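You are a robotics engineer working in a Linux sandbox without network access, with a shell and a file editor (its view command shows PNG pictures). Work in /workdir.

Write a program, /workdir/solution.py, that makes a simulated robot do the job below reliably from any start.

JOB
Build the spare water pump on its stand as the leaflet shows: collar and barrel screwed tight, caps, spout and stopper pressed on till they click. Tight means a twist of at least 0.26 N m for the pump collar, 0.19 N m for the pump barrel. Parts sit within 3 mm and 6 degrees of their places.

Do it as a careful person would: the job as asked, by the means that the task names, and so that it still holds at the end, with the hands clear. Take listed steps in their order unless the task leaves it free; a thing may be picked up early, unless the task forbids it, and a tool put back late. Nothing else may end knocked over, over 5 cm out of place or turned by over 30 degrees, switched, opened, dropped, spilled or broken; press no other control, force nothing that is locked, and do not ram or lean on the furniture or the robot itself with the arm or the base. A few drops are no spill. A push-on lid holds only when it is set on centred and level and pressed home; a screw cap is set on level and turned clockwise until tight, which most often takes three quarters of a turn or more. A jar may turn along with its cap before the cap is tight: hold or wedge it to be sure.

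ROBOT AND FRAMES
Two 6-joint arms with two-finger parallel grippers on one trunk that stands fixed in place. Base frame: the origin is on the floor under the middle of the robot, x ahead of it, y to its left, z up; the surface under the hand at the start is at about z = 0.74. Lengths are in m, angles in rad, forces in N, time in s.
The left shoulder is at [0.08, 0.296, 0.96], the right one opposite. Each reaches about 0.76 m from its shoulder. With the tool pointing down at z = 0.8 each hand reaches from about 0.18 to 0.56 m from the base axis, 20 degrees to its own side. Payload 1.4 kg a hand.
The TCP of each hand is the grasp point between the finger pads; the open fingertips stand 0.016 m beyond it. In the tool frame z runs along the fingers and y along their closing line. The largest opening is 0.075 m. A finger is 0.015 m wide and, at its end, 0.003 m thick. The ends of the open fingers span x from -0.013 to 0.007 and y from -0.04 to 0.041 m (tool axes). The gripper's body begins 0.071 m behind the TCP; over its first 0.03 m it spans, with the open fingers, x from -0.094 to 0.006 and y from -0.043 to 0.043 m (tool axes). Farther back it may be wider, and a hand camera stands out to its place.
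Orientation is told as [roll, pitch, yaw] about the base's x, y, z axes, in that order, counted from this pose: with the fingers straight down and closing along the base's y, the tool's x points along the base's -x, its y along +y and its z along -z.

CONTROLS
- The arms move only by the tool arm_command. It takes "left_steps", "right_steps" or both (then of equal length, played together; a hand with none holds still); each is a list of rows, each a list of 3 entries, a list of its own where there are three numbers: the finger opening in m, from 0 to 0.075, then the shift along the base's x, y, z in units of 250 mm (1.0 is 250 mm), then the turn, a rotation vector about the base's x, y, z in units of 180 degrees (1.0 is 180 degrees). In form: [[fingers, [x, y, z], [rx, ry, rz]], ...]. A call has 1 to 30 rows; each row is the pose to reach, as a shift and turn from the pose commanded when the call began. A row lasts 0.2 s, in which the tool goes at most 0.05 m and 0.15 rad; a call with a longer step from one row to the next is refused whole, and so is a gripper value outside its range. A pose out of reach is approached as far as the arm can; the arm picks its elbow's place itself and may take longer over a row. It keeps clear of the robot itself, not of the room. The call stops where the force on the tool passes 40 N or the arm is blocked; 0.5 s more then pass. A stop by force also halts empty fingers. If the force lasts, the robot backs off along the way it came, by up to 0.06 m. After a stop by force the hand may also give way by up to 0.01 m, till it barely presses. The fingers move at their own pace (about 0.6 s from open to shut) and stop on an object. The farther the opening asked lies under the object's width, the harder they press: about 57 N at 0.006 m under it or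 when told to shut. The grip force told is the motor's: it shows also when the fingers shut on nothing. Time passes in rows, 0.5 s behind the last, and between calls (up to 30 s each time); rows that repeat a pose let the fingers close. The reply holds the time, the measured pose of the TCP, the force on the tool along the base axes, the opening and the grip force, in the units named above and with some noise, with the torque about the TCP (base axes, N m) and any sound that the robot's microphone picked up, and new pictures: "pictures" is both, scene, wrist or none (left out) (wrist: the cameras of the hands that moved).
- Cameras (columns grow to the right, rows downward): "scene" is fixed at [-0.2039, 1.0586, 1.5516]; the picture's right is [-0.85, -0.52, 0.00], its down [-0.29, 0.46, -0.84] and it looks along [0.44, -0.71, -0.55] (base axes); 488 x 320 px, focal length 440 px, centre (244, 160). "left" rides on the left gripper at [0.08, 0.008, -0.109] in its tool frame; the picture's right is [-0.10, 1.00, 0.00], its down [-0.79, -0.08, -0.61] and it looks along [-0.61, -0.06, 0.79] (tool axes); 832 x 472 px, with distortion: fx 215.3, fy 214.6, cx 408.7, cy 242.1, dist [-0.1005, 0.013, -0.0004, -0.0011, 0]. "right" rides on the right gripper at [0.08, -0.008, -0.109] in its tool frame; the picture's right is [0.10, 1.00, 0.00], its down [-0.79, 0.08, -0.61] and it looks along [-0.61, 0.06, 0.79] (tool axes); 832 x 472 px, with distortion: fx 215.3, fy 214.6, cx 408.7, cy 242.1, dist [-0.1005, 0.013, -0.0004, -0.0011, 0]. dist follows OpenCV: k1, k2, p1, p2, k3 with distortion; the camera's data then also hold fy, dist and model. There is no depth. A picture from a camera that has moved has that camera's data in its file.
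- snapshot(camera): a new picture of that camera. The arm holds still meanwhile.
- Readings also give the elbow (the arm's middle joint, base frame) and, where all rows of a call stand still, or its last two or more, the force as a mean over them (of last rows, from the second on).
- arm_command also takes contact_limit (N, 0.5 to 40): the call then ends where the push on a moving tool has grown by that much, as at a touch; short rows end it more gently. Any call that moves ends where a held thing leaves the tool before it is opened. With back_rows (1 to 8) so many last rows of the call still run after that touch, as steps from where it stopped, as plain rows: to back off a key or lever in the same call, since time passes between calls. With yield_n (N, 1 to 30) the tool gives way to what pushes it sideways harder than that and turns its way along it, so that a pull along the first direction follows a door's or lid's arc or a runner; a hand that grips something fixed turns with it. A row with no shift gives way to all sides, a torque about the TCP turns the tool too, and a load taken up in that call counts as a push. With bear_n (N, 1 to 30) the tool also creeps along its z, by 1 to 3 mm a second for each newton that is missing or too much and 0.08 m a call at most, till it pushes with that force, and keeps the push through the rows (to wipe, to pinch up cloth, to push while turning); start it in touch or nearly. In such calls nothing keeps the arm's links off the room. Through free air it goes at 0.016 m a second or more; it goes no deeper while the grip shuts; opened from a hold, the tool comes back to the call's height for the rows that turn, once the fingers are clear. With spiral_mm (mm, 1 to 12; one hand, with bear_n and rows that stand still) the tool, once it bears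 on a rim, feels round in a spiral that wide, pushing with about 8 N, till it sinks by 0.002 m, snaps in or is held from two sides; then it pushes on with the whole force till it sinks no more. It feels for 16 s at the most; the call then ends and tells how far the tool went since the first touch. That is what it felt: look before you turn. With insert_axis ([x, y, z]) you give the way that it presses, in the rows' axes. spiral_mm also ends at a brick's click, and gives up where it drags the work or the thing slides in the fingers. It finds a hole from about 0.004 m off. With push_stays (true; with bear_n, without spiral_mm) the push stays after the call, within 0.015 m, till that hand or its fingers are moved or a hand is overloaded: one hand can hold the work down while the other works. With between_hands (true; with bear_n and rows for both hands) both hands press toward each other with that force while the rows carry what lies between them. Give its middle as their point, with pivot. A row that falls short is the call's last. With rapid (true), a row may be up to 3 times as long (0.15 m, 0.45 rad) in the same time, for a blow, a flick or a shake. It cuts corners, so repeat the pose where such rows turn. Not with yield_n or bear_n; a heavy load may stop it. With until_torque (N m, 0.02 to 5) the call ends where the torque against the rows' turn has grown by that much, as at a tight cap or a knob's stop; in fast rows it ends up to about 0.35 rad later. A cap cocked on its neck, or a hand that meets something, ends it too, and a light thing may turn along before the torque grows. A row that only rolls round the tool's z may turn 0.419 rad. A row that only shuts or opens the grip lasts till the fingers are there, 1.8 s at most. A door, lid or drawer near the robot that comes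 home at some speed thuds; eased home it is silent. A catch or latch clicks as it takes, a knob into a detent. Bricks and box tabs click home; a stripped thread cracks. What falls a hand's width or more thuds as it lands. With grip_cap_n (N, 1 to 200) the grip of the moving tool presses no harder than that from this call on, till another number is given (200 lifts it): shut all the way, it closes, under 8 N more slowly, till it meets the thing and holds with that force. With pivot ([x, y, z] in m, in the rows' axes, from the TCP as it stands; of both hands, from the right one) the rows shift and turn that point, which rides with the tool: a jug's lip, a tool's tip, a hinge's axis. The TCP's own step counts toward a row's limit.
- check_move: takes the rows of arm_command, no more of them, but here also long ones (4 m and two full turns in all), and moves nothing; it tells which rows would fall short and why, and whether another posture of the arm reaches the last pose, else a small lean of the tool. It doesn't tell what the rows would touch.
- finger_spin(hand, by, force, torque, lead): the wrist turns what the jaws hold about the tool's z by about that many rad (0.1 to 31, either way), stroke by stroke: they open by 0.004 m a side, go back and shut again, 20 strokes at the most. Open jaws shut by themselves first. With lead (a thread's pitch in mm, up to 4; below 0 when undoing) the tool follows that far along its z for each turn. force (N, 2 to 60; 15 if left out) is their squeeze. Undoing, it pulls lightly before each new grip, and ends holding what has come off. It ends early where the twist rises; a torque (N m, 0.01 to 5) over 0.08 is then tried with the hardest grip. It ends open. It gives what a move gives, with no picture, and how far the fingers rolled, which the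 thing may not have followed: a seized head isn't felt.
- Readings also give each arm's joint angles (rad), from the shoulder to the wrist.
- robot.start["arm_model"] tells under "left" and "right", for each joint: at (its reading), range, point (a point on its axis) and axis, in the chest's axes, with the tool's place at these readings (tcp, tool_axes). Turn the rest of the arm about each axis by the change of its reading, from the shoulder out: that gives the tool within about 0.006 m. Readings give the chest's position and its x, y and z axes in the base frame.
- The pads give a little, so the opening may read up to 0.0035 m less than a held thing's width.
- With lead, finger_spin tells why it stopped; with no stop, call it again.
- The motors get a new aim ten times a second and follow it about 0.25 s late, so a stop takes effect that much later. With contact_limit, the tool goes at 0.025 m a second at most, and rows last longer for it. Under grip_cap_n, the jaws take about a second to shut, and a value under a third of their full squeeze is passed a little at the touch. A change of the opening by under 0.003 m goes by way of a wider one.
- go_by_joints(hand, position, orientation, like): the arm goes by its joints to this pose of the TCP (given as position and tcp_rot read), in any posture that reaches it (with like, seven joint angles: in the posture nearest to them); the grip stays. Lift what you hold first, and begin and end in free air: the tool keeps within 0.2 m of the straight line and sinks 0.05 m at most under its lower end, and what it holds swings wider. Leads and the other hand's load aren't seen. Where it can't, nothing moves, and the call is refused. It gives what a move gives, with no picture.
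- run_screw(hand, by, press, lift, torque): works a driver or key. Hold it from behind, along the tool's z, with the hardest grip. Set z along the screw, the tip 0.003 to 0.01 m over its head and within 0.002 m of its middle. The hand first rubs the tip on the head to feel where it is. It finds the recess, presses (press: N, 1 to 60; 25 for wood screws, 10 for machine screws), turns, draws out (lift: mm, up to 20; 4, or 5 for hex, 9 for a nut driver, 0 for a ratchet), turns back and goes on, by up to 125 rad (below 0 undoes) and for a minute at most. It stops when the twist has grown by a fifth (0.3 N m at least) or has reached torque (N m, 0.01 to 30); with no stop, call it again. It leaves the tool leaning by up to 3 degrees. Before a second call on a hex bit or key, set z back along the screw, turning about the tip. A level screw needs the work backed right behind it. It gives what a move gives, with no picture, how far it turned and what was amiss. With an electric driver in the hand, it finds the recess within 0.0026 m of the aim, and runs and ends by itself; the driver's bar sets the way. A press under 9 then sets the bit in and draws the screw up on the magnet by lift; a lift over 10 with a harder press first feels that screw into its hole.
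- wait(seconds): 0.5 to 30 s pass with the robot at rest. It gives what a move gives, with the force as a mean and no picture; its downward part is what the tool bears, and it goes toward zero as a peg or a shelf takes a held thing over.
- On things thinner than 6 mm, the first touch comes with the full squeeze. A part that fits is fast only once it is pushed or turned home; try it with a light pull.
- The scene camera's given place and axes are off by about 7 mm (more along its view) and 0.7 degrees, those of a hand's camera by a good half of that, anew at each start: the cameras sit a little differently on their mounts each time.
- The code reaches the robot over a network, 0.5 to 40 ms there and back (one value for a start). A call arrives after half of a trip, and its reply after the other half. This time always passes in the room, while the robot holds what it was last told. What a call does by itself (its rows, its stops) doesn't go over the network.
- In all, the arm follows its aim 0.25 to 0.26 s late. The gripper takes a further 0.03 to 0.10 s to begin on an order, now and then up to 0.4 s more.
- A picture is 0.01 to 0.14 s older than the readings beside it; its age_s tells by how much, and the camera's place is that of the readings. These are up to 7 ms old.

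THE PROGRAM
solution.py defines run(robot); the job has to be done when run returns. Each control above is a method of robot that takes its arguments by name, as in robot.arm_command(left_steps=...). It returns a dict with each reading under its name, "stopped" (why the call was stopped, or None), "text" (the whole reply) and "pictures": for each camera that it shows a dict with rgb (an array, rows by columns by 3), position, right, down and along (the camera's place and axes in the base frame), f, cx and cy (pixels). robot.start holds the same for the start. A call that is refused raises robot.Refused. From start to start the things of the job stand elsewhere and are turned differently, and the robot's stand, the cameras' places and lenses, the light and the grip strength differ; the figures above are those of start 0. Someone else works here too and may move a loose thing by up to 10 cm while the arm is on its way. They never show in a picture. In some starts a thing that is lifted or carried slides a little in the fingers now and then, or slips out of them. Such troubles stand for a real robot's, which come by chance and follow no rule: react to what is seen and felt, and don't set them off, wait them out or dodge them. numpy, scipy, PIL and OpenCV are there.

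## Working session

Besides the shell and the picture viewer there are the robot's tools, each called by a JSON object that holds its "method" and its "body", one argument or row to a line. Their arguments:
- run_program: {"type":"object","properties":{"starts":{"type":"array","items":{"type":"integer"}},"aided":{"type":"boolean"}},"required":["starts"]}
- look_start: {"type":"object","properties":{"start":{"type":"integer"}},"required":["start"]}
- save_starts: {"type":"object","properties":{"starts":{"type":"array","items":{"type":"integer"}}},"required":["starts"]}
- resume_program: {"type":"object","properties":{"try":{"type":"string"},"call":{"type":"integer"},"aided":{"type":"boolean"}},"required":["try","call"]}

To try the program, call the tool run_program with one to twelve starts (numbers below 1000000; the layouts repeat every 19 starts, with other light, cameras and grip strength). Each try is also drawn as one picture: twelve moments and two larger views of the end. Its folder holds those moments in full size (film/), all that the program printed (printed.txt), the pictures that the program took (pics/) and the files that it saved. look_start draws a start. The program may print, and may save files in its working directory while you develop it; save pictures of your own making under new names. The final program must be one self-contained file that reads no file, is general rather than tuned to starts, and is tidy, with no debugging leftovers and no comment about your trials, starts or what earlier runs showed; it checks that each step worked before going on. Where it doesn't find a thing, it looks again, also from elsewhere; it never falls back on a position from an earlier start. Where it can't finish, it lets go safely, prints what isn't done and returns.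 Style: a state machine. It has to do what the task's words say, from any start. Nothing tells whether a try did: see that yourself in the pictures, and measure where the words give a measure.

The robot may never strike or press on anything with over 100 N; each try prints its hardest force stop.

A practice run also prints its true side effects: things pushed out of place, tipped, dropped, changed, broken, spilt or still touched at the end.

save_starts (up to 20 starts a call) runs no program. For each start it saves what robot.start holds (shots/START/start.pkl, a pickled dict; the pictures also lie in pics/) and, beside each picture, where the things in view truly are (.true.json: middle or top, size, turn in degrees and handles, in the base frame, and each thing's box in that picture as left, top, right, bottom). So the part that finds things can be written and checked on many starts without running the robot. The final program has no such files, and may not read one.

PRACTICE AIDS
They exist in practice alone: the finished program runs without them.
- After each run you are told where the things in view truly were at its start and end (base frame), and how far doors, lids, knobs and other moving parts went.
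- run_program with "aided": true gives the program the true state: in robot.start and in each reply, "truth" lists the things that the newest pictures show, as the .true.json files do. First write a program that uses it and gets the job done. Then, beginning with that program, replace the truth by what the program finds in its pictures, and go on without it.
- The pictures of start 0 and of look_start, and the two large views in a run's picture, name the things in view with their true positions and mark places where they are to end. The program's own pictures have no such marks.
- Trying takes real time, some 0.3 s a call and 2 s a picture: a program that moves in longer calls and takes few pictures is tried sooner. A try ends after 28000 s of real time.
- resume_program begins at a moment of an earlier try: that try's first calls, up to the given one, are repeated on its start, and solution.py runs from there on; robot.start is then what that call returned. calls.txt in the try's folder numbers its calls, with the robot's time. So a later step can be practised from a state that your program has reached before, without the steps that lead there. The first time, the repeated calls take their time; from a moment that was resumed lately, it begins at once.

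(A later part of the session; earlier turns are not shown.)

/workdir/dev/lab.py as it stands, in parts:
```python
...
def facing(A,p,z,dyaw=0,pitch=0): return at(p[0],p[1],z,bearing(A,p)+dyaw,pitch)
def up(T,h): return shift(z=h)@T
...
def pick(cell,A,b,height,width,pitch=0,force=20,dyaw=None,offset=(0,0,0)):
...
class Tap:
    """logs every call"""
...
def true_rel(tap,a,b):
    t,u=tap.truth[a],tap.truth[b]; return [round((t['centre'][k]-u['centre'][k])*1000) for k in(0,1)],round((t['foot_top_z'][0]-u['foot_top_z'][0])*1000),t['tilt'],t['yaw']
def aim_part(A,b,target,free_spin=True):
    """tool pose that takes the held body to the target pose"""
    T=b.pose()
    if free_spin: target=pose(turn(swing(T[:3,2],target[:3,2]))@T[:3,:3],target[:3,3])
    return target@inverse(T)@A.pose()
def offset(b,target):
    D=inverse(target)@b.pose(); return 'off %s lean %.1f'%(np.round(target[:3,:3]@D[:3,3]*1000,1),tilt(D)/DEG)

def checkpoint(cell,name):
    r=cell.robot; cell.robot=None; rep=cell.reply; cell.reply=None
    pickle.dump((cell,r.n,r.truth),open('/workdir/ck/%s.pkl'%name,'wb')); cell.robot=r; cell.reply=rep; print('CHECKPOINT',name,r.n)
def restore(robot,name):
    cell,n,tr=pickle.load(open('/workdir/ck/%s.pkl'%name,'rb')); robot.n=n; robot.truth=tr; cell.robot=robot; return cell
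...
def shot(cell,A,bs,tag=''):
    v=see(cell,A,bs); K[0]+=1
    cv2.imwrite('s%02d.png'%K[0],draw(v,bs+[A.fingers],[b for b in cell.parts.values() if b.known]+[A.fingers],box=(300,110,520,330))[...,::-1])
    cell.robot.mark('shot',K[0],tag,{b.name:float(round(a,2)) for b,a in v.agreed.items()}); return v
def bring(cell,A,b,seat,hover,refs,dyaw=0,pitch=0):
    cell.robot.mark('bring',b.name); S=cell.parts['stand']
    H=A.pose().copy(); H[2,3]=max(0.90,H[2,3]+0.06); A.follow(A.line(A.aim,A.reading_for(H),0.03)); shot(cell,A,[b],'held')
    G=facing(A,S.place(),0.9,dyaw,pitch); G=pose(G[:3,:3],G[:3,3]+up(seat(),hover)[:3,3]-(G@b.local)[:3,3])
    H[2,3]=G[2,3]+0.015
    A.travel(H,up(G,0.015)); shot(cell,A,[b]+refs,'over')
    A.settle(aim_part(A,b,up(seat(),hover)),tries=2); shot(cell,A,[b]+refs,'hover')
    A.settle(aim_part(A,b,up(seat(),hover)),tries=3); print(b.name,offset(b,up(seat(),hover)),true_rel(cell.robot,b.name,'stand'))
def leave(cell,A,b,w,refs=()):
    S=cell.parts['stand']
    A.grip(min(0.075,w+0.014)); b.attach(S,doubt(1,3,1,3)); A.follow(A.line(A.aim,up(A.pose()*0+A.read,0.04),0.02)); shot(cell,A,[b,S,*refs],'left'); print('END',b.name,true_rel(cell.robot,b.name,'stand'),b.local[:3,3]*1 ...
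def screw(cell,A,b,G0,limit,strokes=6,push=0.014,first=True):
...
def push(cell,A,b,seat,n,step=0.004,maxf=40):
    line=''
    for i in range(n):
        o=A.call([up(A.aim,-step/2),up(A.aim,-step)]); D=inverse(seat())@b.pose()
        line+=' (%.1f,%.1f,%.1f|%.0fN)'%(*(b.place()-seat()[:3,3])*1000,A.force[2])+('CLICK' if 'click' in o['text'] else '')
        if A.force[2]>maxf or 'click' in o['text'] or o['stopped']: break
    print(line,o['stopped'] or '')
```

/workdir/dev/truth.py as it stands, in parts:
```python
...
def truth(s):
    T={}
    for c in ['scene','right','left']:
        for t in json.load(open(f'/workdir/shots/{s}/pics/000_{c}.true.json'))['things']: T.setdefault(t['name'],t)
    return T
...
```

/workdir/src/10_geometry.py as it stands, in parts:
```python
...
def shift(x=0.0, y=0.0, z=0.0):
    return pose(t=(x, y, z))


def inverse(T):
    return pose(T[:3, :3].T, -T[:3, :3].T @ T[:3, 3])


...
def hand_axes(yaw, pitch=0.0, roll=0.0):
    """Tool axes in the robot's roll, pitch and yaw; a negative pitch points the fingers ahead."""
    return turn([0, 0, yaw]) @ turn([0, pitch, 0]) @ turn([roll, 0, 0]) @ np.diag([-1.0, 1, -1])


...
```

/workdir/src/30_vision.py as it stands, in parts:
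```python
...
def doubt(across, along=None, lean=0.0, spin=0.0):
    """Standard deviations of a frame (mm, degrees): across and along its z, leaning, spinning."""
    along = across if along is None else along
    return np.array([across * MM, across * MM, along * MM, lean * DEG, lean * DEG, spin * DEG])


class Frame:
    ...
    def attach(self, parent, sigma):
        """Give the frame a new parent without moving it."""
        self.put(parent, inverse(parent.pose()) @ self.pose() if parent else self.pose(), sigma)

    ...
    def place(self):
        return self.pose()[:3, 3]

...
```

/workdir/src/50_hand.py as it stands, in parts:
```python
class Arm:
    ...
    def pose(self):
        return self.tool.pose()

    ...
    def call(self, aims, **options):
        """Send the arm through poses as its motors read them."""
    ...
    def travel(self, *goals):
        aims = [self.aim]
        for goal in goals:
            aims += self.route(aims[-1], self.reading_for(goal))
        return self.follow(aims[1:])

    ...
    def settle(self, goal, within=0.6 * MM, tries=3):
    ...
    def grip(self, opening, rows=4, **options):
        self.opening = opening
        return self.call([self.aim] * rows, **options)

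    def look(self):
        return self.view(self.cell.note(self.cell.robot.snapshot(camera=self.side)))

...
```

```bash
cd /workdir; cat dev/lab.py; cat solution.py
```

```text
import glob,pickle,sys,time
for _f in sorted(glob.glob('/workdir/src/*.py')): exec(compile(open(_f).read(),_f,'exec'))
np.set_printoptions(precision=4,suppress=True,linewidth=200)
NAMES={'pump stand':'stand','neck seal':'seal','dip tube':'tube','valve pin':'pin','coil spring':'spring','pump bellows':'bellows','pump plunger':'plunger','pump collar':'collar','valve cap':'valve cap','pump barrel':'barrel','push cap':'push cap','vent stopper':'stopper','pump board':'board','pump spout':'spout'}
def true_poses(truth):
    OFF={'collar':shift(0,0.0016,0),'spout':shift(0,0.0343,0)}
    return {NAMES[t['name']]:pose(turn([0,0,t['yaw']*DEG]),[*t['centre'][:2],t['foot_top_z'][0]])@OFF.get(NAMES[t['name']],np.eye(4)) for t in truth if t['name'] in NAMES}
class Fake:
    def __init__(s,start): s.start=start
def load_start(n): return pickle.load(open(f'/workdir/shots/{n}/start.pkl','rb'))
def draw(view,bodies,others=None,scale=3,gain=1.5,box=None):
    im=np.clip(view.image*gain,0,255).astype(np.uint8)
    O=[view.outline(b,others or bodies) for b in bodies]
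    if box is None: box=(0,0,im.shape[1],im.shape[0])
    x0,y0,x1,y1=map(int,box)
    im=cv2.warpAffine(im,np.array([[scale,0,(0.5-x0)*scale-0.5],[0,scale,(0.5-y0)*scale-0.5]],float),(int((x1-x0)*scale),int((y1-y0)*scale)),flags=cv2.INTER_CUBIC)
    for o in O:
        for p in o.pixels:
            q=((p-[x0,y0]+0.5)*scale-0.5)
            cv2.circle(im,(int(q[0]*16),int(q[1]*16)),12,(255,0,255),-1,cv2.LINE_AA,4)
    return im
def crop(view,body,bodies,size=300,half=None,gain=1.5):
    c=carry(body.pose(),body.middle);p=view.pixels(c);half=int(half or 1.15*body.size*view.focal[0]/np.linalg.norm(c-view.camera.place())+4)
    p=np.rint(p)
    return cv2.resize(draw(view,bodies,scale=size/2/half,box=(p[0]-half,p[1]-half,p[0]+half,p[1]+half),gain=gain),(size,size))
def sheet(ims,n,path='/workdir/v/a.png'):
    ims=list(ims)
    while len(ims)%n: ims.append(ims[0]*0)
    cv2.imwrite(path,np.vstack([np.hstack(ims[i:i+n]) for i in range(0,len(ims),n)])[...,::-1])
def see(cell,A,bodies=None):
    v=A.look(); B=[b for b in cell.parts.values() if b.known]
    vis=[b for b in sorted(bodies or B,key=lambda b:-b.size) if v.covers(b.place()) and (bodies or v.pixels(b.place())[1]<215)]
    ok=[b for b in vis if v.locate(b,B)]
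    v.agreed=v.fit(ok,B) if ok else {}
    return v
def aided(robot):
    cell=Cell(robot); TP=true_poses(robot.start['truth'])
    for n,b in cell.parts.items():
        if n in TP: b.put(None,TP[n],doubt(0.4,0.3,0.05,0.5)); b.known=True
    B=[b for b in cell.parts.values() if b.known]
    for A in cell.arms.values():
        v=View(robot.start['pictures'][A.side],A.camera)
        vis=[b for b in sorted(B,key=lambda b:-b.size) if v.covers(b.place()) and v.pixels(b.place())[1]<215]
        ok=[b for b in vis if v.locate(b,B)]
        if ok: v.fit(ok,B)
    return cell
def at(x,y,z,yaw=0,pitch=0,roll=0): return pose(hand_axes(yaw,pitch,roll),[x,y,z])
def bearing(A,p): return heading(np.array(p[:2])-A.kinematics.base[:2])
def facing(A,p,z,dyaw=0,pitch=0): return at(p[0],p[1],z,bearing(A,p)+dyaw,pitch)
def up(T,h): return shift(z=h)@T
def best_yaw(cell,A,b,z,pitch=0,half=0.03,span=1.6):
    p=b.place(); best=None
    for d in np.arange(-span,span+0.01,0.2):
        T=facing(A,p,z,d,pitch)
        if min(A.kinematics.room(T),A.kinematics.room(up(T,0.06)))<0.05: continue
        pts=carry(T,[(x,s*(half+0.004),0) for x in(-0.04,-0.02,0,0.006) for s in(-1,1)])
        c=min([np.linalg.norm(pts[:,:2]-o.place()[:2],axis=1).min()-o.size*0.75 for o in cell.parts.values() if o is not b and o.known])
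        sc=min(c,0.015)-0.003*abs(d)
        if best is None or sc>best[0]: best=(sc,d)
    return facing(A,p,z,best[1],pitch)
def pick(cell,A,b,height,width,pitch=0,force=20,dyaw=None,offset=(0,0,0)):
    z=b.place()[2]+height
    G=best_yaw(cell,A,b,z,pitch,width/2+0.008) if dyaw is None else facing(A,b.place(),z,dyaw,pitch)
    rel=inverse(pose(t=b.place()))@G@shift(*offset)
    goal=lambda: pose(t=b.place())@rel
    A.opening=min(0.075,width+0.018)
    top=b.place()[2]+b.middle[2]*2
    H=A.pose().copy(); H[2,3]=max(H[2,3],0.90); H2=goal(); H2[2,3]=max(0.90,z)
    A.travel(H,H2,up(goal(),top+0.03-z)); see(cell,A)
    A.settle(up(goal(),top+0.022-z),tries=1)
    A.settle(goal(),tries=2)
    o=A.grip(0.0,rows=7,grip_cap_n=force)
    b.attach(A.tool,doubt(1,1,2,2))
    print('pick',b.name,'gap',A.gap,o[A.side+'_gripper_force'],o['stopped'],'local',b.local[:3,3]*1000)
    return goal

class Tap:
    """logs every call"""
    def __init__(s,robot): s.r=robot; s.start=robot.start; s.Refused=robot.Refused; s.n=0; s.f=open('tap.txt','w'); s.truth={}
    def __getattr__(s,name):
        def f(**kw):
            o=getattr(s.r,name)(**kw); s.n+=1
            for t in o.get('truth',[]) or []: s.truth[NAMES.get(t['name'],t['name'])]=t
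            k={a:(len(b) if a.endswith('steps') else b) for a,b in kw.items()}
            side='right' if 'right_steps' in kw or kw.get('hand')=='right' else 'left'
            keep=[l for l in o['text'].split('\n') if not l.startswith(('left_','right_','chest','time_s')) and 'joints allow' not in l]
            s.f.write('%d %s %s t=%s %s | %s\n'%(s.n,name,k,o.get('time_s'),' '.join(str(o.get(side+x)).replace(' ','') for x in('_position','_tcp_rot','_contact_force','_wrist_torque','_finger_gap','_gripper_force')) if 'time_s' in o and side+'_position' in o else '',str(o.get('stopped') or '')+' / '.join(keep)[:600])); s.f.flush()
            return o
        return f
    def mark(s,*a): s.f.write('## '+' '.join(map(str,a))+'\n')
def see(cell,A,bodies=None,fingers=True):
    v=A.look(); B=[b for b in cell.parts.values() if b.known]+[a.fingers for a in cell.arms.values()]
    vis=[b for b in sorted(bodies or B[:-2],key=lambda b:-b.size) if v.covers(b.place()) and (bodies or v.pixels(b.place())[1]<215)]
    if fingers: vis=[A.fingers]+vis
    ok=[b for b in vis if v.locate(b,B)]
    v.agreed=v.fit(ok,B) if ok else {}
    return v
def true_rel(tap,a,b):
    t,u=tap.truth[a],tap.truth[b]; return [round((t['centre'][k]-u['centre'][k])*1000) for k in(0,1)],round((t['foot_top_z'][0]-u['foot_top_z'][0])*1000),t['tilt'],t['yaw']
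def aim_part(A,b,target,free_spin=True):
    """tool pose that takes the held body to the target pose"""
    T=b.pose()
    if free_spin: target=pose(turn(swing(T[:3,2],target[:3,2]))@T[:3,:3],target[:3,3])
    return target@inverse(T)@A.pose()
def offset(b,target):
    D=inverse(target)@b.pose(); return 'off %s lean %.1f'%(np.round(target[:3,:3]@D[:3,3]*1000,1),tilt(D)/DEG)

def checkpoint(cell,name):
    r=cell.robot; cell.robot=None; rep=cell.reply; cell.reply=None
    pickle.dump((cell,r.n,r.truth),open('/workdir/ck/%s.pkl'%name,'wb')); cell.robot=r; cell.reply=rep; print('CHECKPOINT',name,r.n)
def restore(robot,name):
    cell,n,tr=pickle.load(open('/workdir/ck/%s.pkl'%name,'rb')); robot.n=n; robot.truth=tr; cell.robot=robot; return cell
K=[0]
def shot(cell,A,bs,tag=''):
    v=see(cell,A,bs); K[0]+=1
    cv2.imwrite('s%02d.png'%K[0],draw(v,bs+[A.fingers],[b for b in cell.parts.values() if b.known]+[A.fingers],box=(300,110,520,330))[...,::-1])
    cell.robot.mark('shot',K[0],tag,{b.name:float(round(a,2)) for b,a in v.agreed.items()}); return v
def bring(cell,A,b,seat,hover,refs,dyaw=0,pitch=0):
    cell.robot.mark('bring',b.name); S=cell.parts['stand']
    H=A.pose().copy(); H[2,3]=max(0.90,H[2,3]+0.06); A.follow(A.line(A.aim,A.reading_for(H),0.03)); shot(cell,A,[b],'held')
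    G=facing(A,S.place(),0.9,dyaw,pitch); G=pose(G[:3,:3],G[:3,3]+up(seat(),hover)[:3,3]-(G@b.local)[:3,3])
    H[2,3]=G[2,3]+0.015
    A.travel(H,up(G,0.015)); shot(cell,A,[b]+refs,'over')
    A.settle(aim_part(A,b,up(seat(),hover)),tries=2); shot(cell,A,[b]+refs,'hover')
    A.settle(aim_part(A,b,up(seat(),hover)),tries=3); print(b.name,offset(b,up(seat(),hover)),true_rel(cell.robot,b.name,'stand'))
def leave(cell,A,b,w,refs=()):
    S=cell.parts['stand']
    A.grip(min(0.075,w+0.014)); b.attach(S,doubt(1,3,1,3)); A.follow(A.line(A.aim,up(A.pose()*0+A.read,0.04),0.02)); shot(cell,A,[b,S,*refs],'left'); print('END',b.name,true_rel(cell.robot,b.name,'stand'),b.local[:3,3]*1000)
def screw(cell,A,b,G0,limit,strokes=6,push=0.014,first=True):
    S=cell.parts['stand']; robot=cell.robot
    for stroke in range(strokes):
        c=S.place()
        if stroke or not first:
            A.grip(0.075); A.travel(up(A.pose(),0.045),up(G0,0.045)); see(cell,A,[S]); G0=up(G0,-0.0015); G0[:2,3]=S.place()[:2]; A.settle(up(G0,0.035),tries=1); A.settle(G0,tries=2); A.grip(0,rows=7)
        o=A.call([A.reading_for(about(c,[0,0,-np.pi/30*k])@up(G0,-push)) for k in range(1,30)],until_torque=limit)
        t=A.torque[2]; A.look(); print(stroke,o['stopped'],t,A.force,true_rel(robot,b.name,'stand'),robot.truth['stand']['yaw'])
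        if o['stopped']: break
def push(cell,A,b,seat,n,step=0.004,maxf=40):
    line=''
    for i in range(n):
        o=A.call([up(A.aim,-step/2),up(A.aim,-step)]); D=inverse(seat())@b.pose()
        line+=' (%.1f,%.1f,%.1f|%.0fN)'%(*(b.place()-seat()[:3,3])*1000,A.force[2])+('CLICK' if 'click' in o['text'] else '')
        if A.force[2]>maxf or 'click' in o['text'] or o['stopped']: break
    print(line,o['stopped'] or '')
import sys; sys.path.insert(0,'/workdir/dev')
from lab import *
def run(robot):
    robot=Tap(robot); cell=restore(robot,'c3'); L,R=cell.arms['left'],cell.arms['right']; P=cell.parts; S=P['stand']; A=L; C=P['collar']
    C.put(S,pose(C.local[:3,:3],[0,0,0.077]),doubt(0.1,0.2,0.1,2))
    for n,z in (('tube',27),('pin',101),('valve cap',101),('spring',97),('bellows',97),('plunger',130)): P[n].put(S,shift(z=z*MM),doubt(0.5,0.3,0.3,0))
    on=lambda h:(lambda:C.pose()@shift(z=h*MM))
    b=P['barrel']; pick(cell,A,b,0.052,0.055,force=50,pitch=-0.2); seat=on(20.3)
    bring(cell,A,b,seat,0.075,[S,C,P['plunger']],pitch=-0.2); push(cell,A,b,seat,22,step=0.005,maxf=7); leave(cell,A,b,0.075,[C])
    G0=facing(A,S.place(),C.place()[2]+0.078,1.7)
    screw(cell,A,b,G0,0.3,first=False,push=0.01)
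    A.grip(0.075); A.travel(up(A.pose(),0.06)); A.look(); print(true_rel(robot,'barrel','stand'),true_rel(robot,'plunger','stand'),true_rel(robot,'collar','stand'))
    checkpoint(cell,'c4')
```

```bash
cd /workdir; ls runs/019_start0 runs/019_start0/*/ ; cat runs/019_start0/tap.txt | cut -c1-260 | head -60; cat runs/019_start0/printed.txt
```

```text
runs/019_start0:
calls.txt
film
film.png
pics
printed.txt
s01.png
s02.png
s03.png
s04.png
solution.py
tap.txt

runs/019_start0/film/:
00_189s.png
01_212s.png
02_238s.png
03_265s.png
04_296s.png
05_331s.png
06_388s.png
07_431s.png
08_480s.png
09_533s.png
10_597s.png
11_638s.png

runs/019_start0/pics/:
304_left.json
304_left.png
306_left.json
306_left.png
312_left.json
312_left.png
314_left.json
314_left.png
319_left.json
319_left.png
342_left.json
342_left.png
345_left.json
345_left.png
352_left.json
352_left.png
356_left.json
356_left.png
362_left.json
362_left.png
367_left.json
367_left.png
373_left.json
373_left.png
377_left.json
377_left.png
384_left.json
384_left.png
388_left.json
388_left.png
395_left.json
395_left.png
398_left.json
398_left.png
259 arm_command {'left_steps': 8} t=461.2 [0.406,-0.0356,0.8396] [0.045,-0.217,-0.787] [3.3,-3.2,0.8] [0.09,0.04,0.04] 0.0734 0.1 | 
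260 snapshot {'camera': 'left'} t=None  | taken
261 arm_command {'left_steps': 13} t=464.5 [0.4033,-0.0353,0.8273] [0.037,-0.201,-0.818] [1.6,0.2,1.1] [-0.03,0.0,0.01] 0.0734 0.1 | 
262 arm_command {'left_steps': 14} t=467.8 [0.4051,-0.0361,0.8076] [0.041,-0.204,-0.822] [-0.5,1.2,-0.5] [0.02,0.04,0.0] 0.0734 0.1 | 
263 arm_command {'left_steps': 13} t=470.9 [0.404,-0.0352,0.8043] [0.04,-0.193,-0.818] [1.3,-1.8,0.5] [-0.03,0.02,0.0] 0.0734 0.1 | 
264 arm_command {'left_steps': 7, 'grip_cap_n': 50} t=473.4 [0.4042,-0.0348,0.8041] [0.044,-0.192,-0.819] [0.9,-0.3,-0.2] [0.0,0.03,-0.01] 0.0541 45.2 | 
## bring barrel
265 arm_command {'left_steps': 4} t=474.8 [0.4051,-0.0318,0.8909] [0.038,-0.178,-0.803] [5.3,-5.9,0.0] [0.05,-0.04,-0.04] 0.0541 45.4 | 
266 snapshot {'camera': 'left'} t=None  | taken
## shot 1 held {'left fingers': 0.68, 'barrel': 0.74}
267 arm_command {'left_steps': 7} t=475.8 [0.4033,-0.0297,0.9581] [0.04,-0.189,-0.805] [-2.0,2.0,0.3] [0.0,-0.03,-0.04] 0.0541 45.3 | left hand out of reach, approached as far as the arm can: row 2 (row 2: joint 4 at its end (1 is at the shoulder); short by 0.
268 snapshot {'camera': 'left'} t=None  | taken
## shot 2 over {'left fingers': 0.72, 'barrel': 0.69}
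269 arm_command {'left_steps': 20} t=480.5 [0.4321,0.1546,0.9717] [0.045,-0.162,-0.82] [-0.7,0.1,-0.8] [-0.01,-0.01,-0.01] 0.0541 45.4 | heard: thud
270 arm_command {'left_steps': 2} t=481.4 [0.4322,0.1546,0.9717] [0.045,-0.162,-0.82] [-0.5,0.1,-1.4] [-0.01,0.03,0.0] 0.0541 45.6 | 
271 arm_command {'left_steps': 13} t=484.5 [0.432,0.1562,0.9713] [0.049,-0.16,-0.81] [-0.3,0.5,-0.3] [0.0,0.0,-0.04] 0.0541 45.0 | 
272 snapshot {'camera': 'left'} t=None  | taken
## shot 3 hover {'left fingers': 0.73, 'stand': 0.39, 'collar': 0.88, 'barrel': 0.78}
273 arm_command {'left_steps': 13} t=487.9 [0.4321,0.1572,0.971] [0.046,-0.162,-0.81] [0.0,0.4,-0.2] [-0.03,0.02,0.01] 0.0541 45.3 | 
274 arm_command {'left_steps': 13} t=491.0 [0.4315,0.1576,0.9699] [0.051,-0.157,-0.806] [-0.1,-0.2,-0.4] [-0.03,-0.05,0.0] 0.0541 44.9 | 
275 arm_command {'left_steps': 2} t=491.9 [0.4308,0.1581,0.967] [0.049,-0.154,-0.806] [4.4,-2.4,1.9] [0.05,0.07,0.01] 0.0541 45.3 | 
276 arm_command {'left_steps': 2} t=492.8 [0.4317,0.1577,0.9634] [0.049,-0.157,-0.806] [2.7,-1.0,0.7] [0.03,0.04,0.0] 0.0541 44.9 | 
277 arm_command {'left_steps': 2} t=493.7 [0.4306,0.1581,0.9564] [0.047,-0.152,-0.805] [3.4,-1.9,1.0] [0.04,0.04,0.01] 0.0541 44.5 | 
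278 arm_command {'left_steps': 2} t=494.7 [0.4305,0.1577,0.9523] [0.047,-0.152,-0.806] [2.6,-0.8,0.9] [0.05,0.09,-0.02] 0.0541 45.7 | 
279 arm_command {'left_steps': 2} t=495.6 [0.4303,0.1578,0.9464] [0.047,-0.152,-0.806] [4.3,-0.8,1.3] [0.02,0.1,0.01] 0.0541 45.0 | 
280 arm_command {'left_steps': 2} t=496.5 [0.4304,0.1583,0.9426] [0.047,-0.152,-0.805] [3.5,-1.8,0.6] [0.02,0.06,0.0] 0.0541 45.3 | 
281 arm_command {'left_steps': 2} t=497.4 [0.4304,0.1582,0.9381] [0.047,-0.152,-0.805] [3.0,-1.0,1.1] [0.04,0.07,-0.03] 0.0541 45.5 | 
282 arm_command {'left_steps': 2} t=498.4 [0.4312,0.1576,0.934] [0.049,-0.157,-0.804] [3.4,-1.2,1.1] [0.0,0.04,0.01] 0.0541 45.3 | 
283 arm_command {'left_steps': 2} t=499.3 [0.4312,0.1577,0.9295] [0.051,-0.157,-0.805] [1.0,-1.3,1.3] [0.03,0.08,0.04] 0.0541 45.4 | 
284 arm_command {'left_steps': 2} t=500.2 [0.4316,0.1575,0.9257] [0.05,-0.161,-0.805] [0.6,0.5,0.2] [0.03,0.05,0.02] 0.0541 45.4 | 
285 arm_command {'left_steps': 2} t=501.1 [0.4315,0.1573,0.921] [0.052,-0.164,-0.806] [1.7,-0.1,0.6] [0.03,0.04,0.01] 0.0541 44.8 | 
286 arm_command {'left_steps': 2} t=502.0 [0.4313,0.1572,0.9166] [0.052,-0.166,-0.806] [2.2,-0.1,0.2] [0.01,0.06,0.0] 0.0541 45.1 | 
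287 arm_command {'left_steps': 2} t=503.0 [0.4309,0.1573,0.9128] [0.054,-0.166,-0.806] [0.9,-1.1,0.7] [0.0,0.07,0.02] 0.0541 45.3 | 
288 arm_command {'left_steps': 2} t=503.9 [0.4317,0.1572,0.9088] [0.056,-0.171,-0.807] [1.1,0.0,0.9] [0.02,0.04,0.04] 0.0541 45.1 | 
289 arm_command {'left_steps': 2} t=504.8 [0.4307,0.1573,0.9053] [0.054,-0.169,-0.806] [-0.1,-0.8,0.9] [0.03,0.03,0.0] 0.0541 45.1 | 
290 arm_command {'left_steps': 2} t=505.7 [0.4301,0.1566,0.9024] [0.049,-0.172,-0.805] [-0.4,1.1,5.0] [-0.14,0.39,0.03] 0.0541 45.7 | 
291 arm_command {'left_steps': 2} t=506.6 [0.4303,0.157,0.9022] [0.049,-0.172,-0.805] [1.9,-0.1,8.5] [-0.03,0.2,-0.06] 0.0541 45.0 | 
292 arm_command {'left_steps': 4} t=508.1 [0.4315,0.1565,0.9002] [0.049,-0.174,-0.803] [0.2,-0.4,2.3] [0.08,0.07,0.02] 0.0747 0.1 | 
293 arm_command {'left_steps': 3} t=509.3 [0.4333,0.1554,0.9322] [0.044,-0.169,-0.799] [-1.5,0.5,-3.4] [0.0,-0.05,-0.01] 0.0747 0.2 | 
294 snapshot {'camera': 'left'} t=None  | taken
## shot 4 left {'left fingers': 0.74, 'collar': 0.91, 'barrel': 0.93}
295 arm_command {'left_steps': 4} t=510.8 [0.4335,0.1554,0.9325] [0.044,-0.169,-0.799] [-0.7,-0.3,-1.4] [-0.02,-0.04,-0.01] 0.0747 0.0 | 
296 arm_command {'left_steps': 17} t=514.7 [0.4285,0.1521,0.9441] [0.028,-0.049,1.272] [5.2,-1.4,1.3] [-0.02,0.06,-0.05] 0.0747 0.1 | 
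297 snapshot {'camera': 'left'} t=None  | taken
298 arm_command {'left_steps': 13} t=517.9 [0.427,0.1564,0.9366] [0.031,-0.063,1.274] [0.4,-0.1,0.3] [-0.04,0.03,0.0] 0.0747 0.1 | 
299 arm_command {'left_steps': 14} t=521.2 [0.4271,0.1558,0.9031] [0.01,-0.051,1.273] [-1.3,-0.6,0.1] [0.01,-0.02,0.02] 0.0747 0.0 | 
300 arm_command {'left_steps': 13} t=524.4 [0.4278,0.1553,0.9014] [0.011,-0.045,1.274] [1.1,-0.5,0.6] [-0.01,0.02,0.04] 0.0747 0.0 | 
301 arm_command {'left_steps': 7} t=527.1 [0.4263,0.1551,0.9016] [0.016,-0.046,1.271] [0.1,-0.4,1.2] [-0.1,0.02,0.04] 0.0534 44.7 | 
302 arm_command {'left_steps': 29, 'until_torque': 0.3} t=533.5 [0.4328,0.1541,0.9045] [0.005,0.044,-1.73] [-4.6,0.3,2.6] [-0.14,-0.76,0.04] 0.0534 45.3 | 
303 snapshot {'camera': 'left'} t=None  | taken
304 arm_command {'left_steps': 4} t=535.0 [0.4339,0.1534,0.9021] [0.011,0.042,-1.741] [0.9,-1.3,0.8] [0.09,0.06,0.09] 0.0749 0.1 | 
305 arm_command {'left_steps': 20} t=539.6 [0.4287,0.1513,0.9423] [0.054,-0.024,0.614] [5.4,-2.1,1.3] [-0.01,0.09,-0.08] 0.0749 0.0 | 
306 arm_command {'left_steps': 5} t=541.1 [0.4282,0.1512,0.9431] [0.035,-0.052,1.269] [6.1,-2.5,0.9] [0.02,0.09,-0.07] 0.0749 0.1 | 
307 snapshot {'camera': 'left'} t=None  | taken
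308 arm_command {'left_steps': 13} t=544.3 [0.4275,0.1555,0.9326] [0.016,-0.047,1.269] [0.4,-0.4,0.5] [0.02,0.03,0.0] 0.0749 0.0 | 
309 arm_command {'left_steps': 14} t=547.6 [0.4279,0.1553,0.8996] [0.012,-0.045,1.274] [-0.4,-0.6,-0.4] [0.0,0.0,0.03] 0.0749 0.1 | 
310 arm_command {'left_steps': 13} t=550.8 [0.4271,0.1551,0.897] [0.019,-0.049,1.274] [0.3,-0.7,0.5] [0.04,0.03,0.03] 0.0749 0.1 | 
311 arm_command {'left_steps': 7} t=553.5 [0.4266,0.1556,0.8971] [0.023,-0.047,1.272] [0.1,-1.3,-0.1] [0.03,-0.04,0.05] 0.0542 45.3 | 
312 arm_command {'left_steps': 29, 'until_torque': 0.3} t=559.9 [0.4331,0.1542,0.9] [0.0,0.044,-1.735] [1.1,-1.5,3.0] [0.01,-0.43,0.1] 0.0539 45.1 | 
313 snapshot {'camera': 'left'} t=None  | taken
pick barrel gap 0.0541 45.2 None local [ 9.1965 -0.4258 49.5917]
barrel off [ 0.1  0.3 -1.5] lean 0.3 ([0, 0], 170, 1, -94.0)
 (-0.8,0.9,70.7|2N) (0.3,0.5,67.1|1N) (-1.0,1.1,60.1|1N) (-1.0,0.8,56.0|1N) (-1.2,1.0,50.1|1N) (-1.0,1.6,46.3|1N) (-1.0,1.5,41.8|1N) (0.1,0.9,37.7|1N) (0.2,1.2,33.2|1N) (0.8,0.9,29.5|0N) (0.9,0.7,24.8|1N) (0.8,0.6,20.4|0N) (0.5,0.9,16.6|1N) (1.6,0.7,12.6|1N) (0.5,0.9,9.1|1N) (-0.1,-0.1,6.3|5N) (0.1,0.3,6.1|8N) 
END barrel ([0, 0], 103, 0, -93.0) [ -0.2205   0.1551 103.7406]
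0 None 0.04 [-4.6  0.3  2.6] ([0, 0], 102, 0, 95.0) -178.0
1 None 0.1 [ 1.1 -1.5  3. ] ([0, 0], 100, 0, -78.0) -178.0
2 None 0.09 [ 2.4 -2.6  4.6] ([0, 0], 99, 0, 111.0) -178.0
3 None 0.09 [ 3.4 -3.5  4.1] ([0, 0], 97, 0, -61.0) -178.0
4 stopped in row 6 (left hand): the torque grew by the amount asked; the commanded pose is now the measured one -0.05 [ 1.4 -0.6  1.3] ([0, 0], 97, 0, -89.0) -178.0
([0, 0], 97, 0, -89.0) ([56, 137], 0, 0, -162.0) ([-1, -1], 77, 0, -22.0)
CHECKPOINT c4 346
```

View /workdir/start0/pics/000_scene.png

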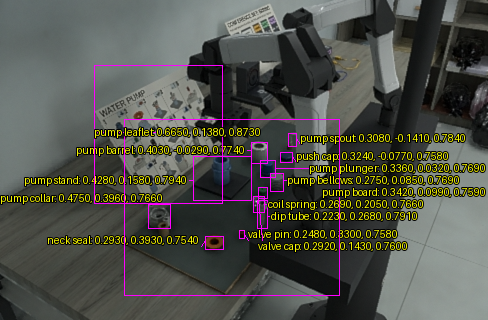

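View /workdir/start0/pics/000_right.png

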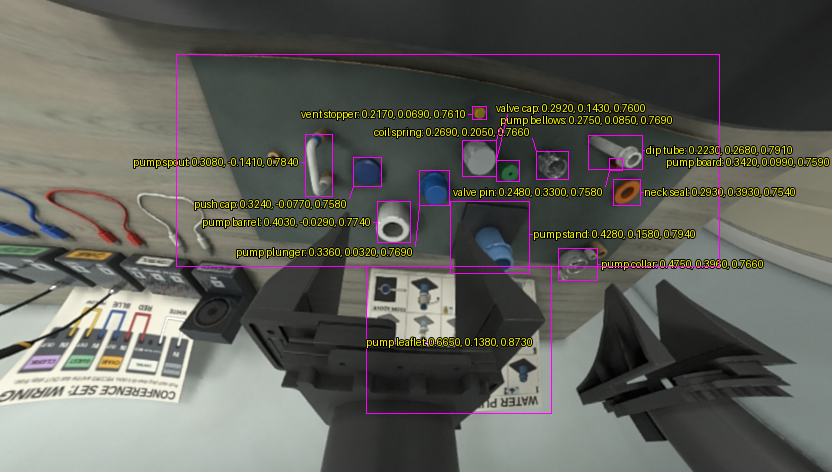

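View /workdir/start0/pics/000_left.png

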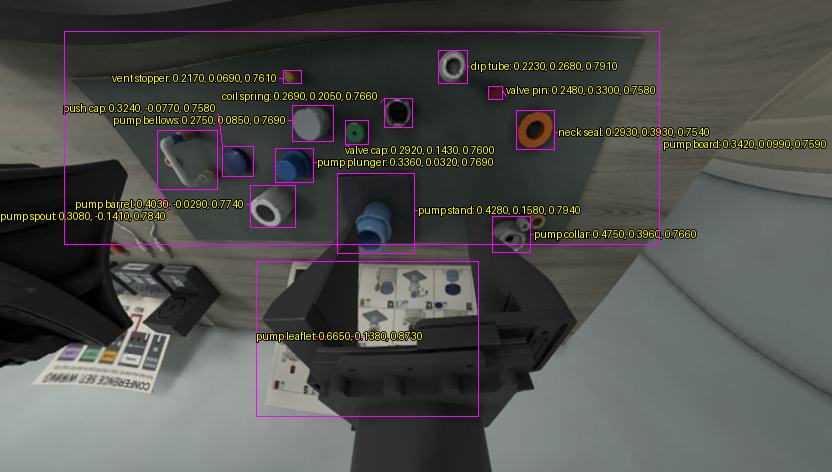

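```bash
cd /workdir; cat > solution.py <<'E'
import sys; sys.path.insert(0,'/workdir/dev')
from lab import *
def run(robot):
    robot=Tap(robot); cell=restore(robot,'c3'); L,R=cell.arms['left'],cell.arms['right']; P=cell.parts; S=P['stand']; A=L; C=P['collar']
    C.put(S,pose(C.local[:3,:3],[0,0,0.077]),doubt(0.1,0.2,0.1,2))
    for n,z in (('tube',27),('pin',101),('valve cap',101),('spring',97),('bellows',97),('plunger',130)): P[n].put(S,shift(z=z*MM),doubt(0.5,0.3,0.3,0))
    on=lambda h:(lambda:C.pose()@shift(z=h*MM))
    b=P['barrel']; pick(cell,A,b,0.046,0.055,force=50,pitch=-0.35); seat=on(20.3)
    A.travel(up(A.pose(),0.08)); shot(cell,A,[b],'held')
    A.travel(facing(A,(0.42,0.03),0.975,0,-0.35))
    bring(cell,A,b,seat,0.078,[S,C,P['plunger']],pitch=-0.35); push(cell,A,b,seat,22,step=0.005,maxf=7); leave(cell,A,b,0.075,[C])
    G0=facing(A,S.place(),C.place()[2]+0.066,1.7)
    screw(cell,A,b,G0,0.3,first=False,push=0.01)
    A.grip(0.075); A.travel(up(A.pose(),0.06)); A.look(); print(true_rel(robot,'barrel','stand'),true_rel(robot,'plunger','stand'),true_rel(robot,'collar','stand'))
    checkpoint(cell,'c4')
E
sed -i 's/H\[2,3\]=max(0.90,H\[2,3\]+0.06); A.follow/H[2,3]=max(0.90,H[2,3]+(0.06 if H[2,3]<0.9 else 0)); A.follow/' dev/lab.py; ls v | head -50
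```

```text
a.png
b.png
p0.png
p1.png
p2.png
scenes.png
```

{"method": "resume_program", "body": {
  "try": "018_start0",
  "call": 258,
  "aided": true
}}

```text
start 0: the program ran to its end; ended at 635 s after 90 calls; force stops 0; side effects: none; picture: runs/020_start0/film.png
truly, at the start (base frame, m): pump stand middle [0.428, 0.158, 0.794], turned -179.0 degrees; neck seal middle [0.293, 0.393, 0.754], turned 64.0 degrees; dip tube middle [0.223, 0.268, 0.791], turned 111.0 degrees; valve pin middle [0.248, 0.33, 0.758], turned 155.0 degrees; coil spring middle [0.269, 0.205, 0.766], turned -142.0 degrees; pump bellows middle [0.275, 0.085, 0.769], turned -76.0 degrees; pump plunger middle [0.336, 0.032, 0.769], turned 179.0 degrees; pump collar middle [0.475, 0.396, 0.766], turned -108.0 degrees; valve cap middle [0.292, 0.143, 0.76], turned 155.0 degrees; pump barrel middle [0.403, -0.029, 0.774], turned -94.0 degrees; push cap middle [0.324, -0.077, 0.758], turned -34.0 degrees; pump spout middle [0.308, -0.141, 0.784], turned -90.0 degrees; vent stopper middle [0.217, 0.069, 0.761], turned 55.0 degrees; pump board middle [0.342, 0.099, 0.759], turned -90.0 degrees; pump leaflet middle [0.665, 0.138, 0.873], turned -90.0 degrees
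truly, at the end (base frame, m): pump stand middle [0.428, 0.157, 0.794], turned -178.0 degrees; pump plunger middle [0.428, 0.157, 0.899], turned -159.0 degrees; pump collar middle [0.427, 0.156, 0.843], turned -23.0 degrees; pump barrel middle [0.428, 0.157, 0.871], turned -71.0 degrees; push cap middle [0.324, -0.077, 0.758], turned -34.0 degrees; pump spout middle [0.308, -0.141, 0.784], turned -90.0 degrees; vent stopper middle [0.217, 0.069, 0.761], turned 55.0 degrees; pump board middle [0.342, 0.099, 0.759], turned -90.0 degrees; pump leaflet middle [0.665, 0.138, 0.873], turned -90.0 degrees; white lead middle [0.444, -0.49, 0.743]
pick barrel gap 0.0537 45.7 None local [17.8681  0.1462 44.4393]
barrel off [ 0.1 -0.3  2.1] lean 0.2 ([-1, -1], 176, 0, -70.0)
 (-1.3,-0.7,74.8|2N) (-1.5,-0.0,70.7|0N) (-1.9,-0.3,65.1|1N) (-1.7,-0.0,61.6|1N) (-1.2,0.2,57.0|1N) (-1.0,-0.2,53.0|1N) (-0.6,0.4,48.3|2N) (-1.0,0.6,43.6|1N) (-0.5,-0.7,40.3|1N) (-1.2,-0.5,35.3|1N) (-0.5,-0.7,32.0|1N) (-0.9,-0.8,26.5|-0N) (-0.3,-0.8,21.7|1N) (0.3,-1.1,17.0|2N) (0.4,-0.8,11.9|1N) (-0.2,-0.4,8.8|4N) (0.0,-0.0,6.5|6N) (0.2,0.4,6.2|8N) 
END barrel ([0, 0], 103, 0, -71.0) [-0.0514  0.1083 95.899 ]
0 None 0.09 [ 1.5 -1.1  6.5] ([0, 0], 102, 0, 118.0) -178.0
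1 None 0.11 [ 2.8 -2.9  6.5] ([0, 0], 100, 0, -53.0) -178.0
2 None 0.12 [0.2 0.8 5. ] ([0, 0], 99, 0, 136.0) -178.0
3 None 0.07 [ 1.4 -2.1  4.8] ([0, 0], 97, 0, -36.0) -178.0
4 stopped in row 8 (left hand): the torque grew by the amount asked; the commanded pose is now the measured one 0.01 [1.1 0.5 1.1] ([0, 0], 97, 0, -71.0) -178.0
([0, 0], 97, 0, -71.0) ([0, 0], 130, 0, -159.0) ([-1, -1], 77, 0, -23.0)
CHECKPOINT c4 348
```

```bash
cd /workdir; ls runs/020_start0/pics | tail -4; ls pics | head; cat runs/020_start0/calls.txt | tail -3 | cut -c1-200; python3 - <<'E'
import json
t=json.load(open('/workdir/shots/0/pics/000_right.true.json'))
for x in (t if isinstance(t,list) else t.get('things',t)): print(x)
E
```

```text
397_left.json
397_left.png
400_left.json
400_left.png
346 634.2 s arm_command
347 635.1 s arm_command
348 635.1 s snapshot
{'name': 'pump stand', 'centre': [0.428, 0.158, 0.794], 'size': [0.14, 0.12, 0.09], 'yaw': -179.0, 'tilt': 0, 'foot_top_z': [0.749, 0.839], 'box': [450, 201, 529, 273]}
{'name': 'neck seal', 'centre': [0.293, 0.393, 0.754], 'size': [0.047, 0.047, 0.011], 'yaw': 64.0, 'tilt': 0, 'foot_top_z': [0.749, 0.76], 'box': [613, 179, 640, 205]}
{'name': 'dip tube', 'centre': [0.223, 0.268, 0.791], 'size': [0.027, 0.027, 0.084], 'yaw': 111.0, 'tilt': 0, 'foot_top_z': [0.749, 0.833], 'box': [588, 135, 642, 169]}
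{'name': 'valve pin', 'centre': [0.248, 0.33, 0.758], 'size': [0.013, 0.013, 0.018], 'yaw': 155.0, 'tilt': 0, 'foot_top_z': [0.749, 0.767], 'box': [609, 158, 622, 170]}
{'name': 'coil spring', 'centre': [0.269, 0.205, 0.766], 'size': [0.033, 0.033, 0.035], 'yaw': -142.0, 'tilt': 0, 'foot_top_z': [0.749, 0.784], 'box': [536, 151, 568, 179]}
{'name': 'pump bellows', 'centre': [0.275, 0.085, 0.769], 'size': [0.04, 0.04, 0.04], 'yaw': -76.0, 'tilt': 0, 'foot_top_z': [0.749, 0.789], 'box': [462, 140, 496, 176]}
{'name': 'pump plunger', 'centre': [0.336, 0.032, 0.769], 'size': [0.047, 0.047, 0.04], 'yaw': 179.0, 'tilt': 0, 'foot_top_z': [0.749, 0.789], 'box': [419, 170, 449, 205]}
{'name': 'pump collar', 'centre': [0.475, 0.396, 0.766], 'size': [0.057, 0.093, 0.034], 'yaw': -108.0, 'tilt': 0, 'foot_top_z': [0.749, 0.783], 'box': [558, 248, 597, 280]}
{'name': 'valve cap', 'centre': [0.292, 0.143, 0.76], 'size': [0.027, 0.027, 0.023], 'yaw': 155.0, 'tilt': 0, 'foot_top_z': [0.749, 0.772], 'box': [496, 160, 519, 181]}
{'name': 'pump barrel', 'centre': [0.403, -0.029, 0.774], 'size': [0.055, 0.055, 0.05], 'yaw': -94.0, 'tilt': 0, 'foot_top_z': [0.749, 0.799], 'box': [377, 201, 410, 242]}
{'name': 'push cap', 'centre': [0.324, -0.077, 0.758], 'size': [0.043, 0.043, 0.018], 'yaw': -34.0, 'tilt': 0, 'foot_top_z': [0.749, 0.766], 'box': [353, 157, 381, 186]}
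{'name': 'pump spout', 'centre': [0.308, -0.141, 0.784], 'size': [0.016, 0.085, 0.065], 'yaw': -90.0, 'tilt': 0, 'foot_top_z': [0.752, 0.817], 'box': [305, 134, 332, 196]}
{'name': 'vent stopper', 'centre': [0.217, 0.069, 0.761], 'size': [0.014, 0.014, 0.024], 'yaw': 55.0, 'tilt': 0, 'foot_top_z': [0.749, 0.773], 'box': [472, 106, 486, 119]}
{'name': 'pump board', 'centre': [0.342, 0.099, 0.759], 'size': [0.82, 0.32, 0.039], 'yaw': -90.0, 'tilt': 0, 'foot_top_z': [0.74, 0.779], 'box': [176, 54, 719, 266]}
{'name': 'pump leaflet', 'centre': [0.665, 0.138, 0.873], 'size': [0.42, 0.193, 0.265], 'yaw': -90.0, 'tilt': 0, 'foot_top_z': [0.74, 1.005], 'box': [366, 266, 551, 413]}
```

View /workdir/runs/020_start0/film.png

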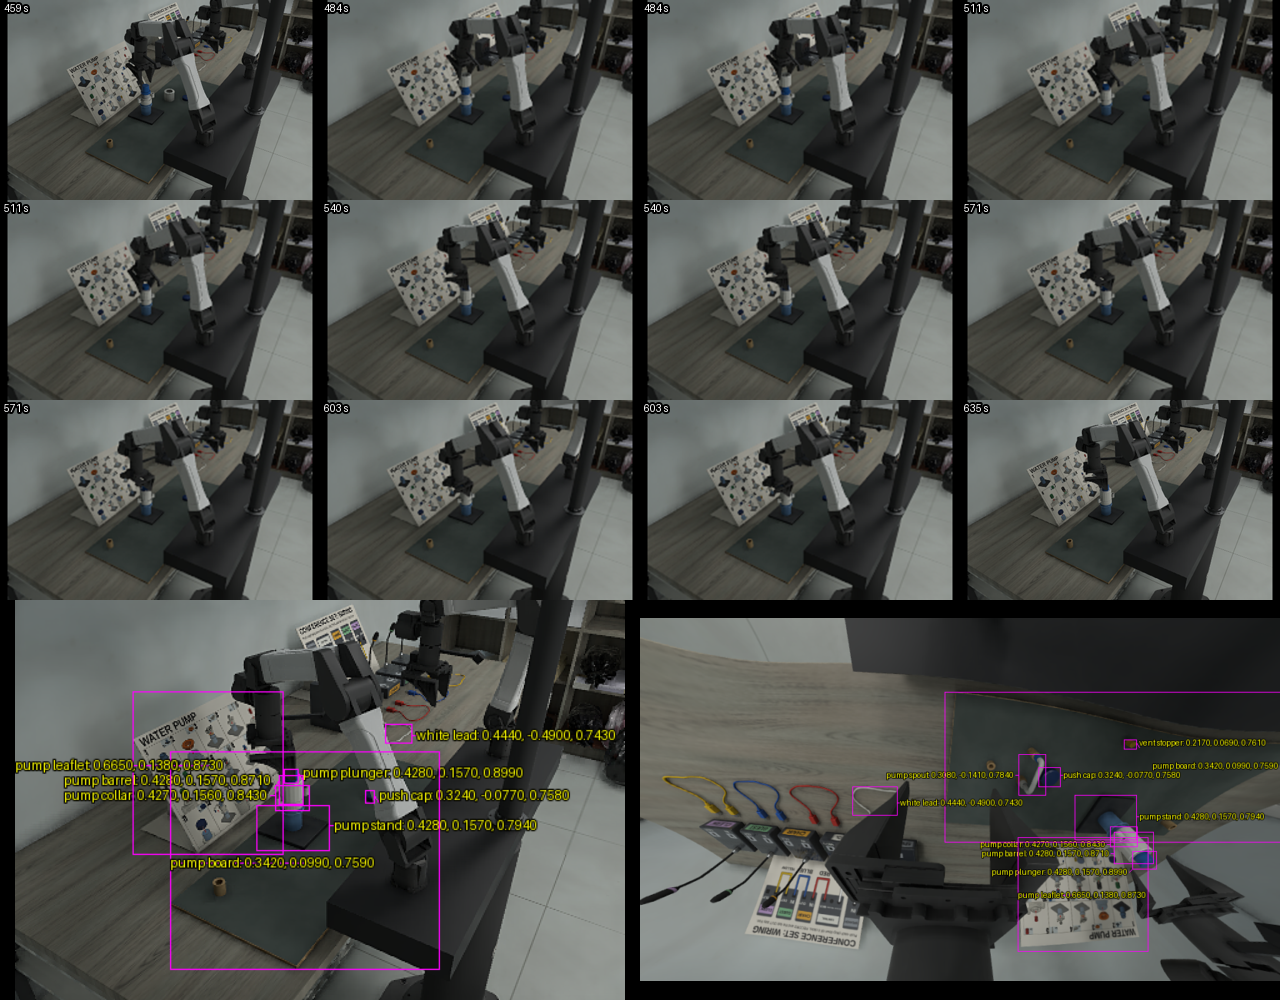

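```bash
cd /workdir; sed -i "s/'click' in o\['text'\]/'snap' in o['text']/g" dev/lab.py; cat > solution.py <<'E'
import sys; sys.path.insert(0,'/workdir/dev')
from lab import *
def run(robot):
    robot=Tap(robot); cell=restore(robot,'c4'); L,R=cell.arms['left'],cell.arms['right']; P=cell.parts; S=P['stand']; A=L; C=P['collar']
    P['barrel'].put(S,shift(z=0.097),doubt(0.2,0.3,0.2,0))
    A.travel(facing(A,(0.38,0.12),0.98,0,-0.3))
    b=P['push cap']; A.travel(facing(A,b.place(),0.96,0,-0.35)); pick(cell,A,b,0.018,0.043,force=50,pitch=-0.35)
    seat=lambda:S.pose()@shift(z=0.170)
    A.travel(up(A.pose(),0.1)); A.travel(facing(A,(0.38,0.03),0.96,0,-0.35))
    bring(cell,A,b,seat,0.006,[S,C,P['plunger'],P['barrel']],pitch=-0.35); push(cell,A,b,seat,16,step=0.004,maxf=30); leave(cell,A,b,0.06,[C,P['barrel']])
    print(true_rel(robot,'plunger','stand'))
    A.travel(up(A.pose(),0.02),facing(A,(0.3,0.42),0.96,0,-0.2))
    checkpoint(cell,'c5')
    A=R; b=P['spout']; G=lambda:b.pose()@pose(hand_axes(np.pi/2,-0.55),[0,-0.004,0.047])
    A.opening=0.035
    A.travel(up(G(),0.12),up(G(),0.04)); shot(cell,A,[b],'spout'); A.settle(up(G(),0.04),tries=1); shot(cell,A,[b],'spout'); A.settle(G()); shot(cell,A,[b],'spout')
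    o=A.grip(0,rows=7,grip_cap_n=50); b.attach(A.tool,doubt(1,1,2,2)); print('gap',A.gap)
    for k in range(8):
        A.call([up(A.aim,0.0025),up(A.aim,0.005)]); print(A.force,A.read[:3,3],end='; ')
    A.travel(up(A.pose(),0.09)); shot(cell,A,[b],'held'); print(robot.truth['spout'],b.pose())
    seat=lambda:C.pose()@shift(0,-0.04,0.0336)
    A.travel(aim_part(A,b,shift(-0.01,-0.04,0.03)@seat(),False)); shot(cell,A,[b,S,C,P['barrel']],'near')
    A.travel(aim_part(A,b,up(seat(),0.015),False)); 
    for k in range(2):
        A.settle(aim_part(A,b,up(seat(),0.005),False),tries=2); shot(cell,A,[b,S,C,P['barrel']],'hover')
    print(offset(b,seat()))
    push(cell,A,b,seat,16,step=0.004,maxf=30); leave(cell,A,b,0.02,[C,P['barrel']]); print(robot.truth['spout'],robot.truth['collar'],(inverse(C.pose())@b.pose()))
    A.travel(up(A.pose(),0.03),facing(A,(0.3,-0.1),0.96,0,-0.2))
    checkpoint(cell,'c6')
E
```

```text
(no output)
```

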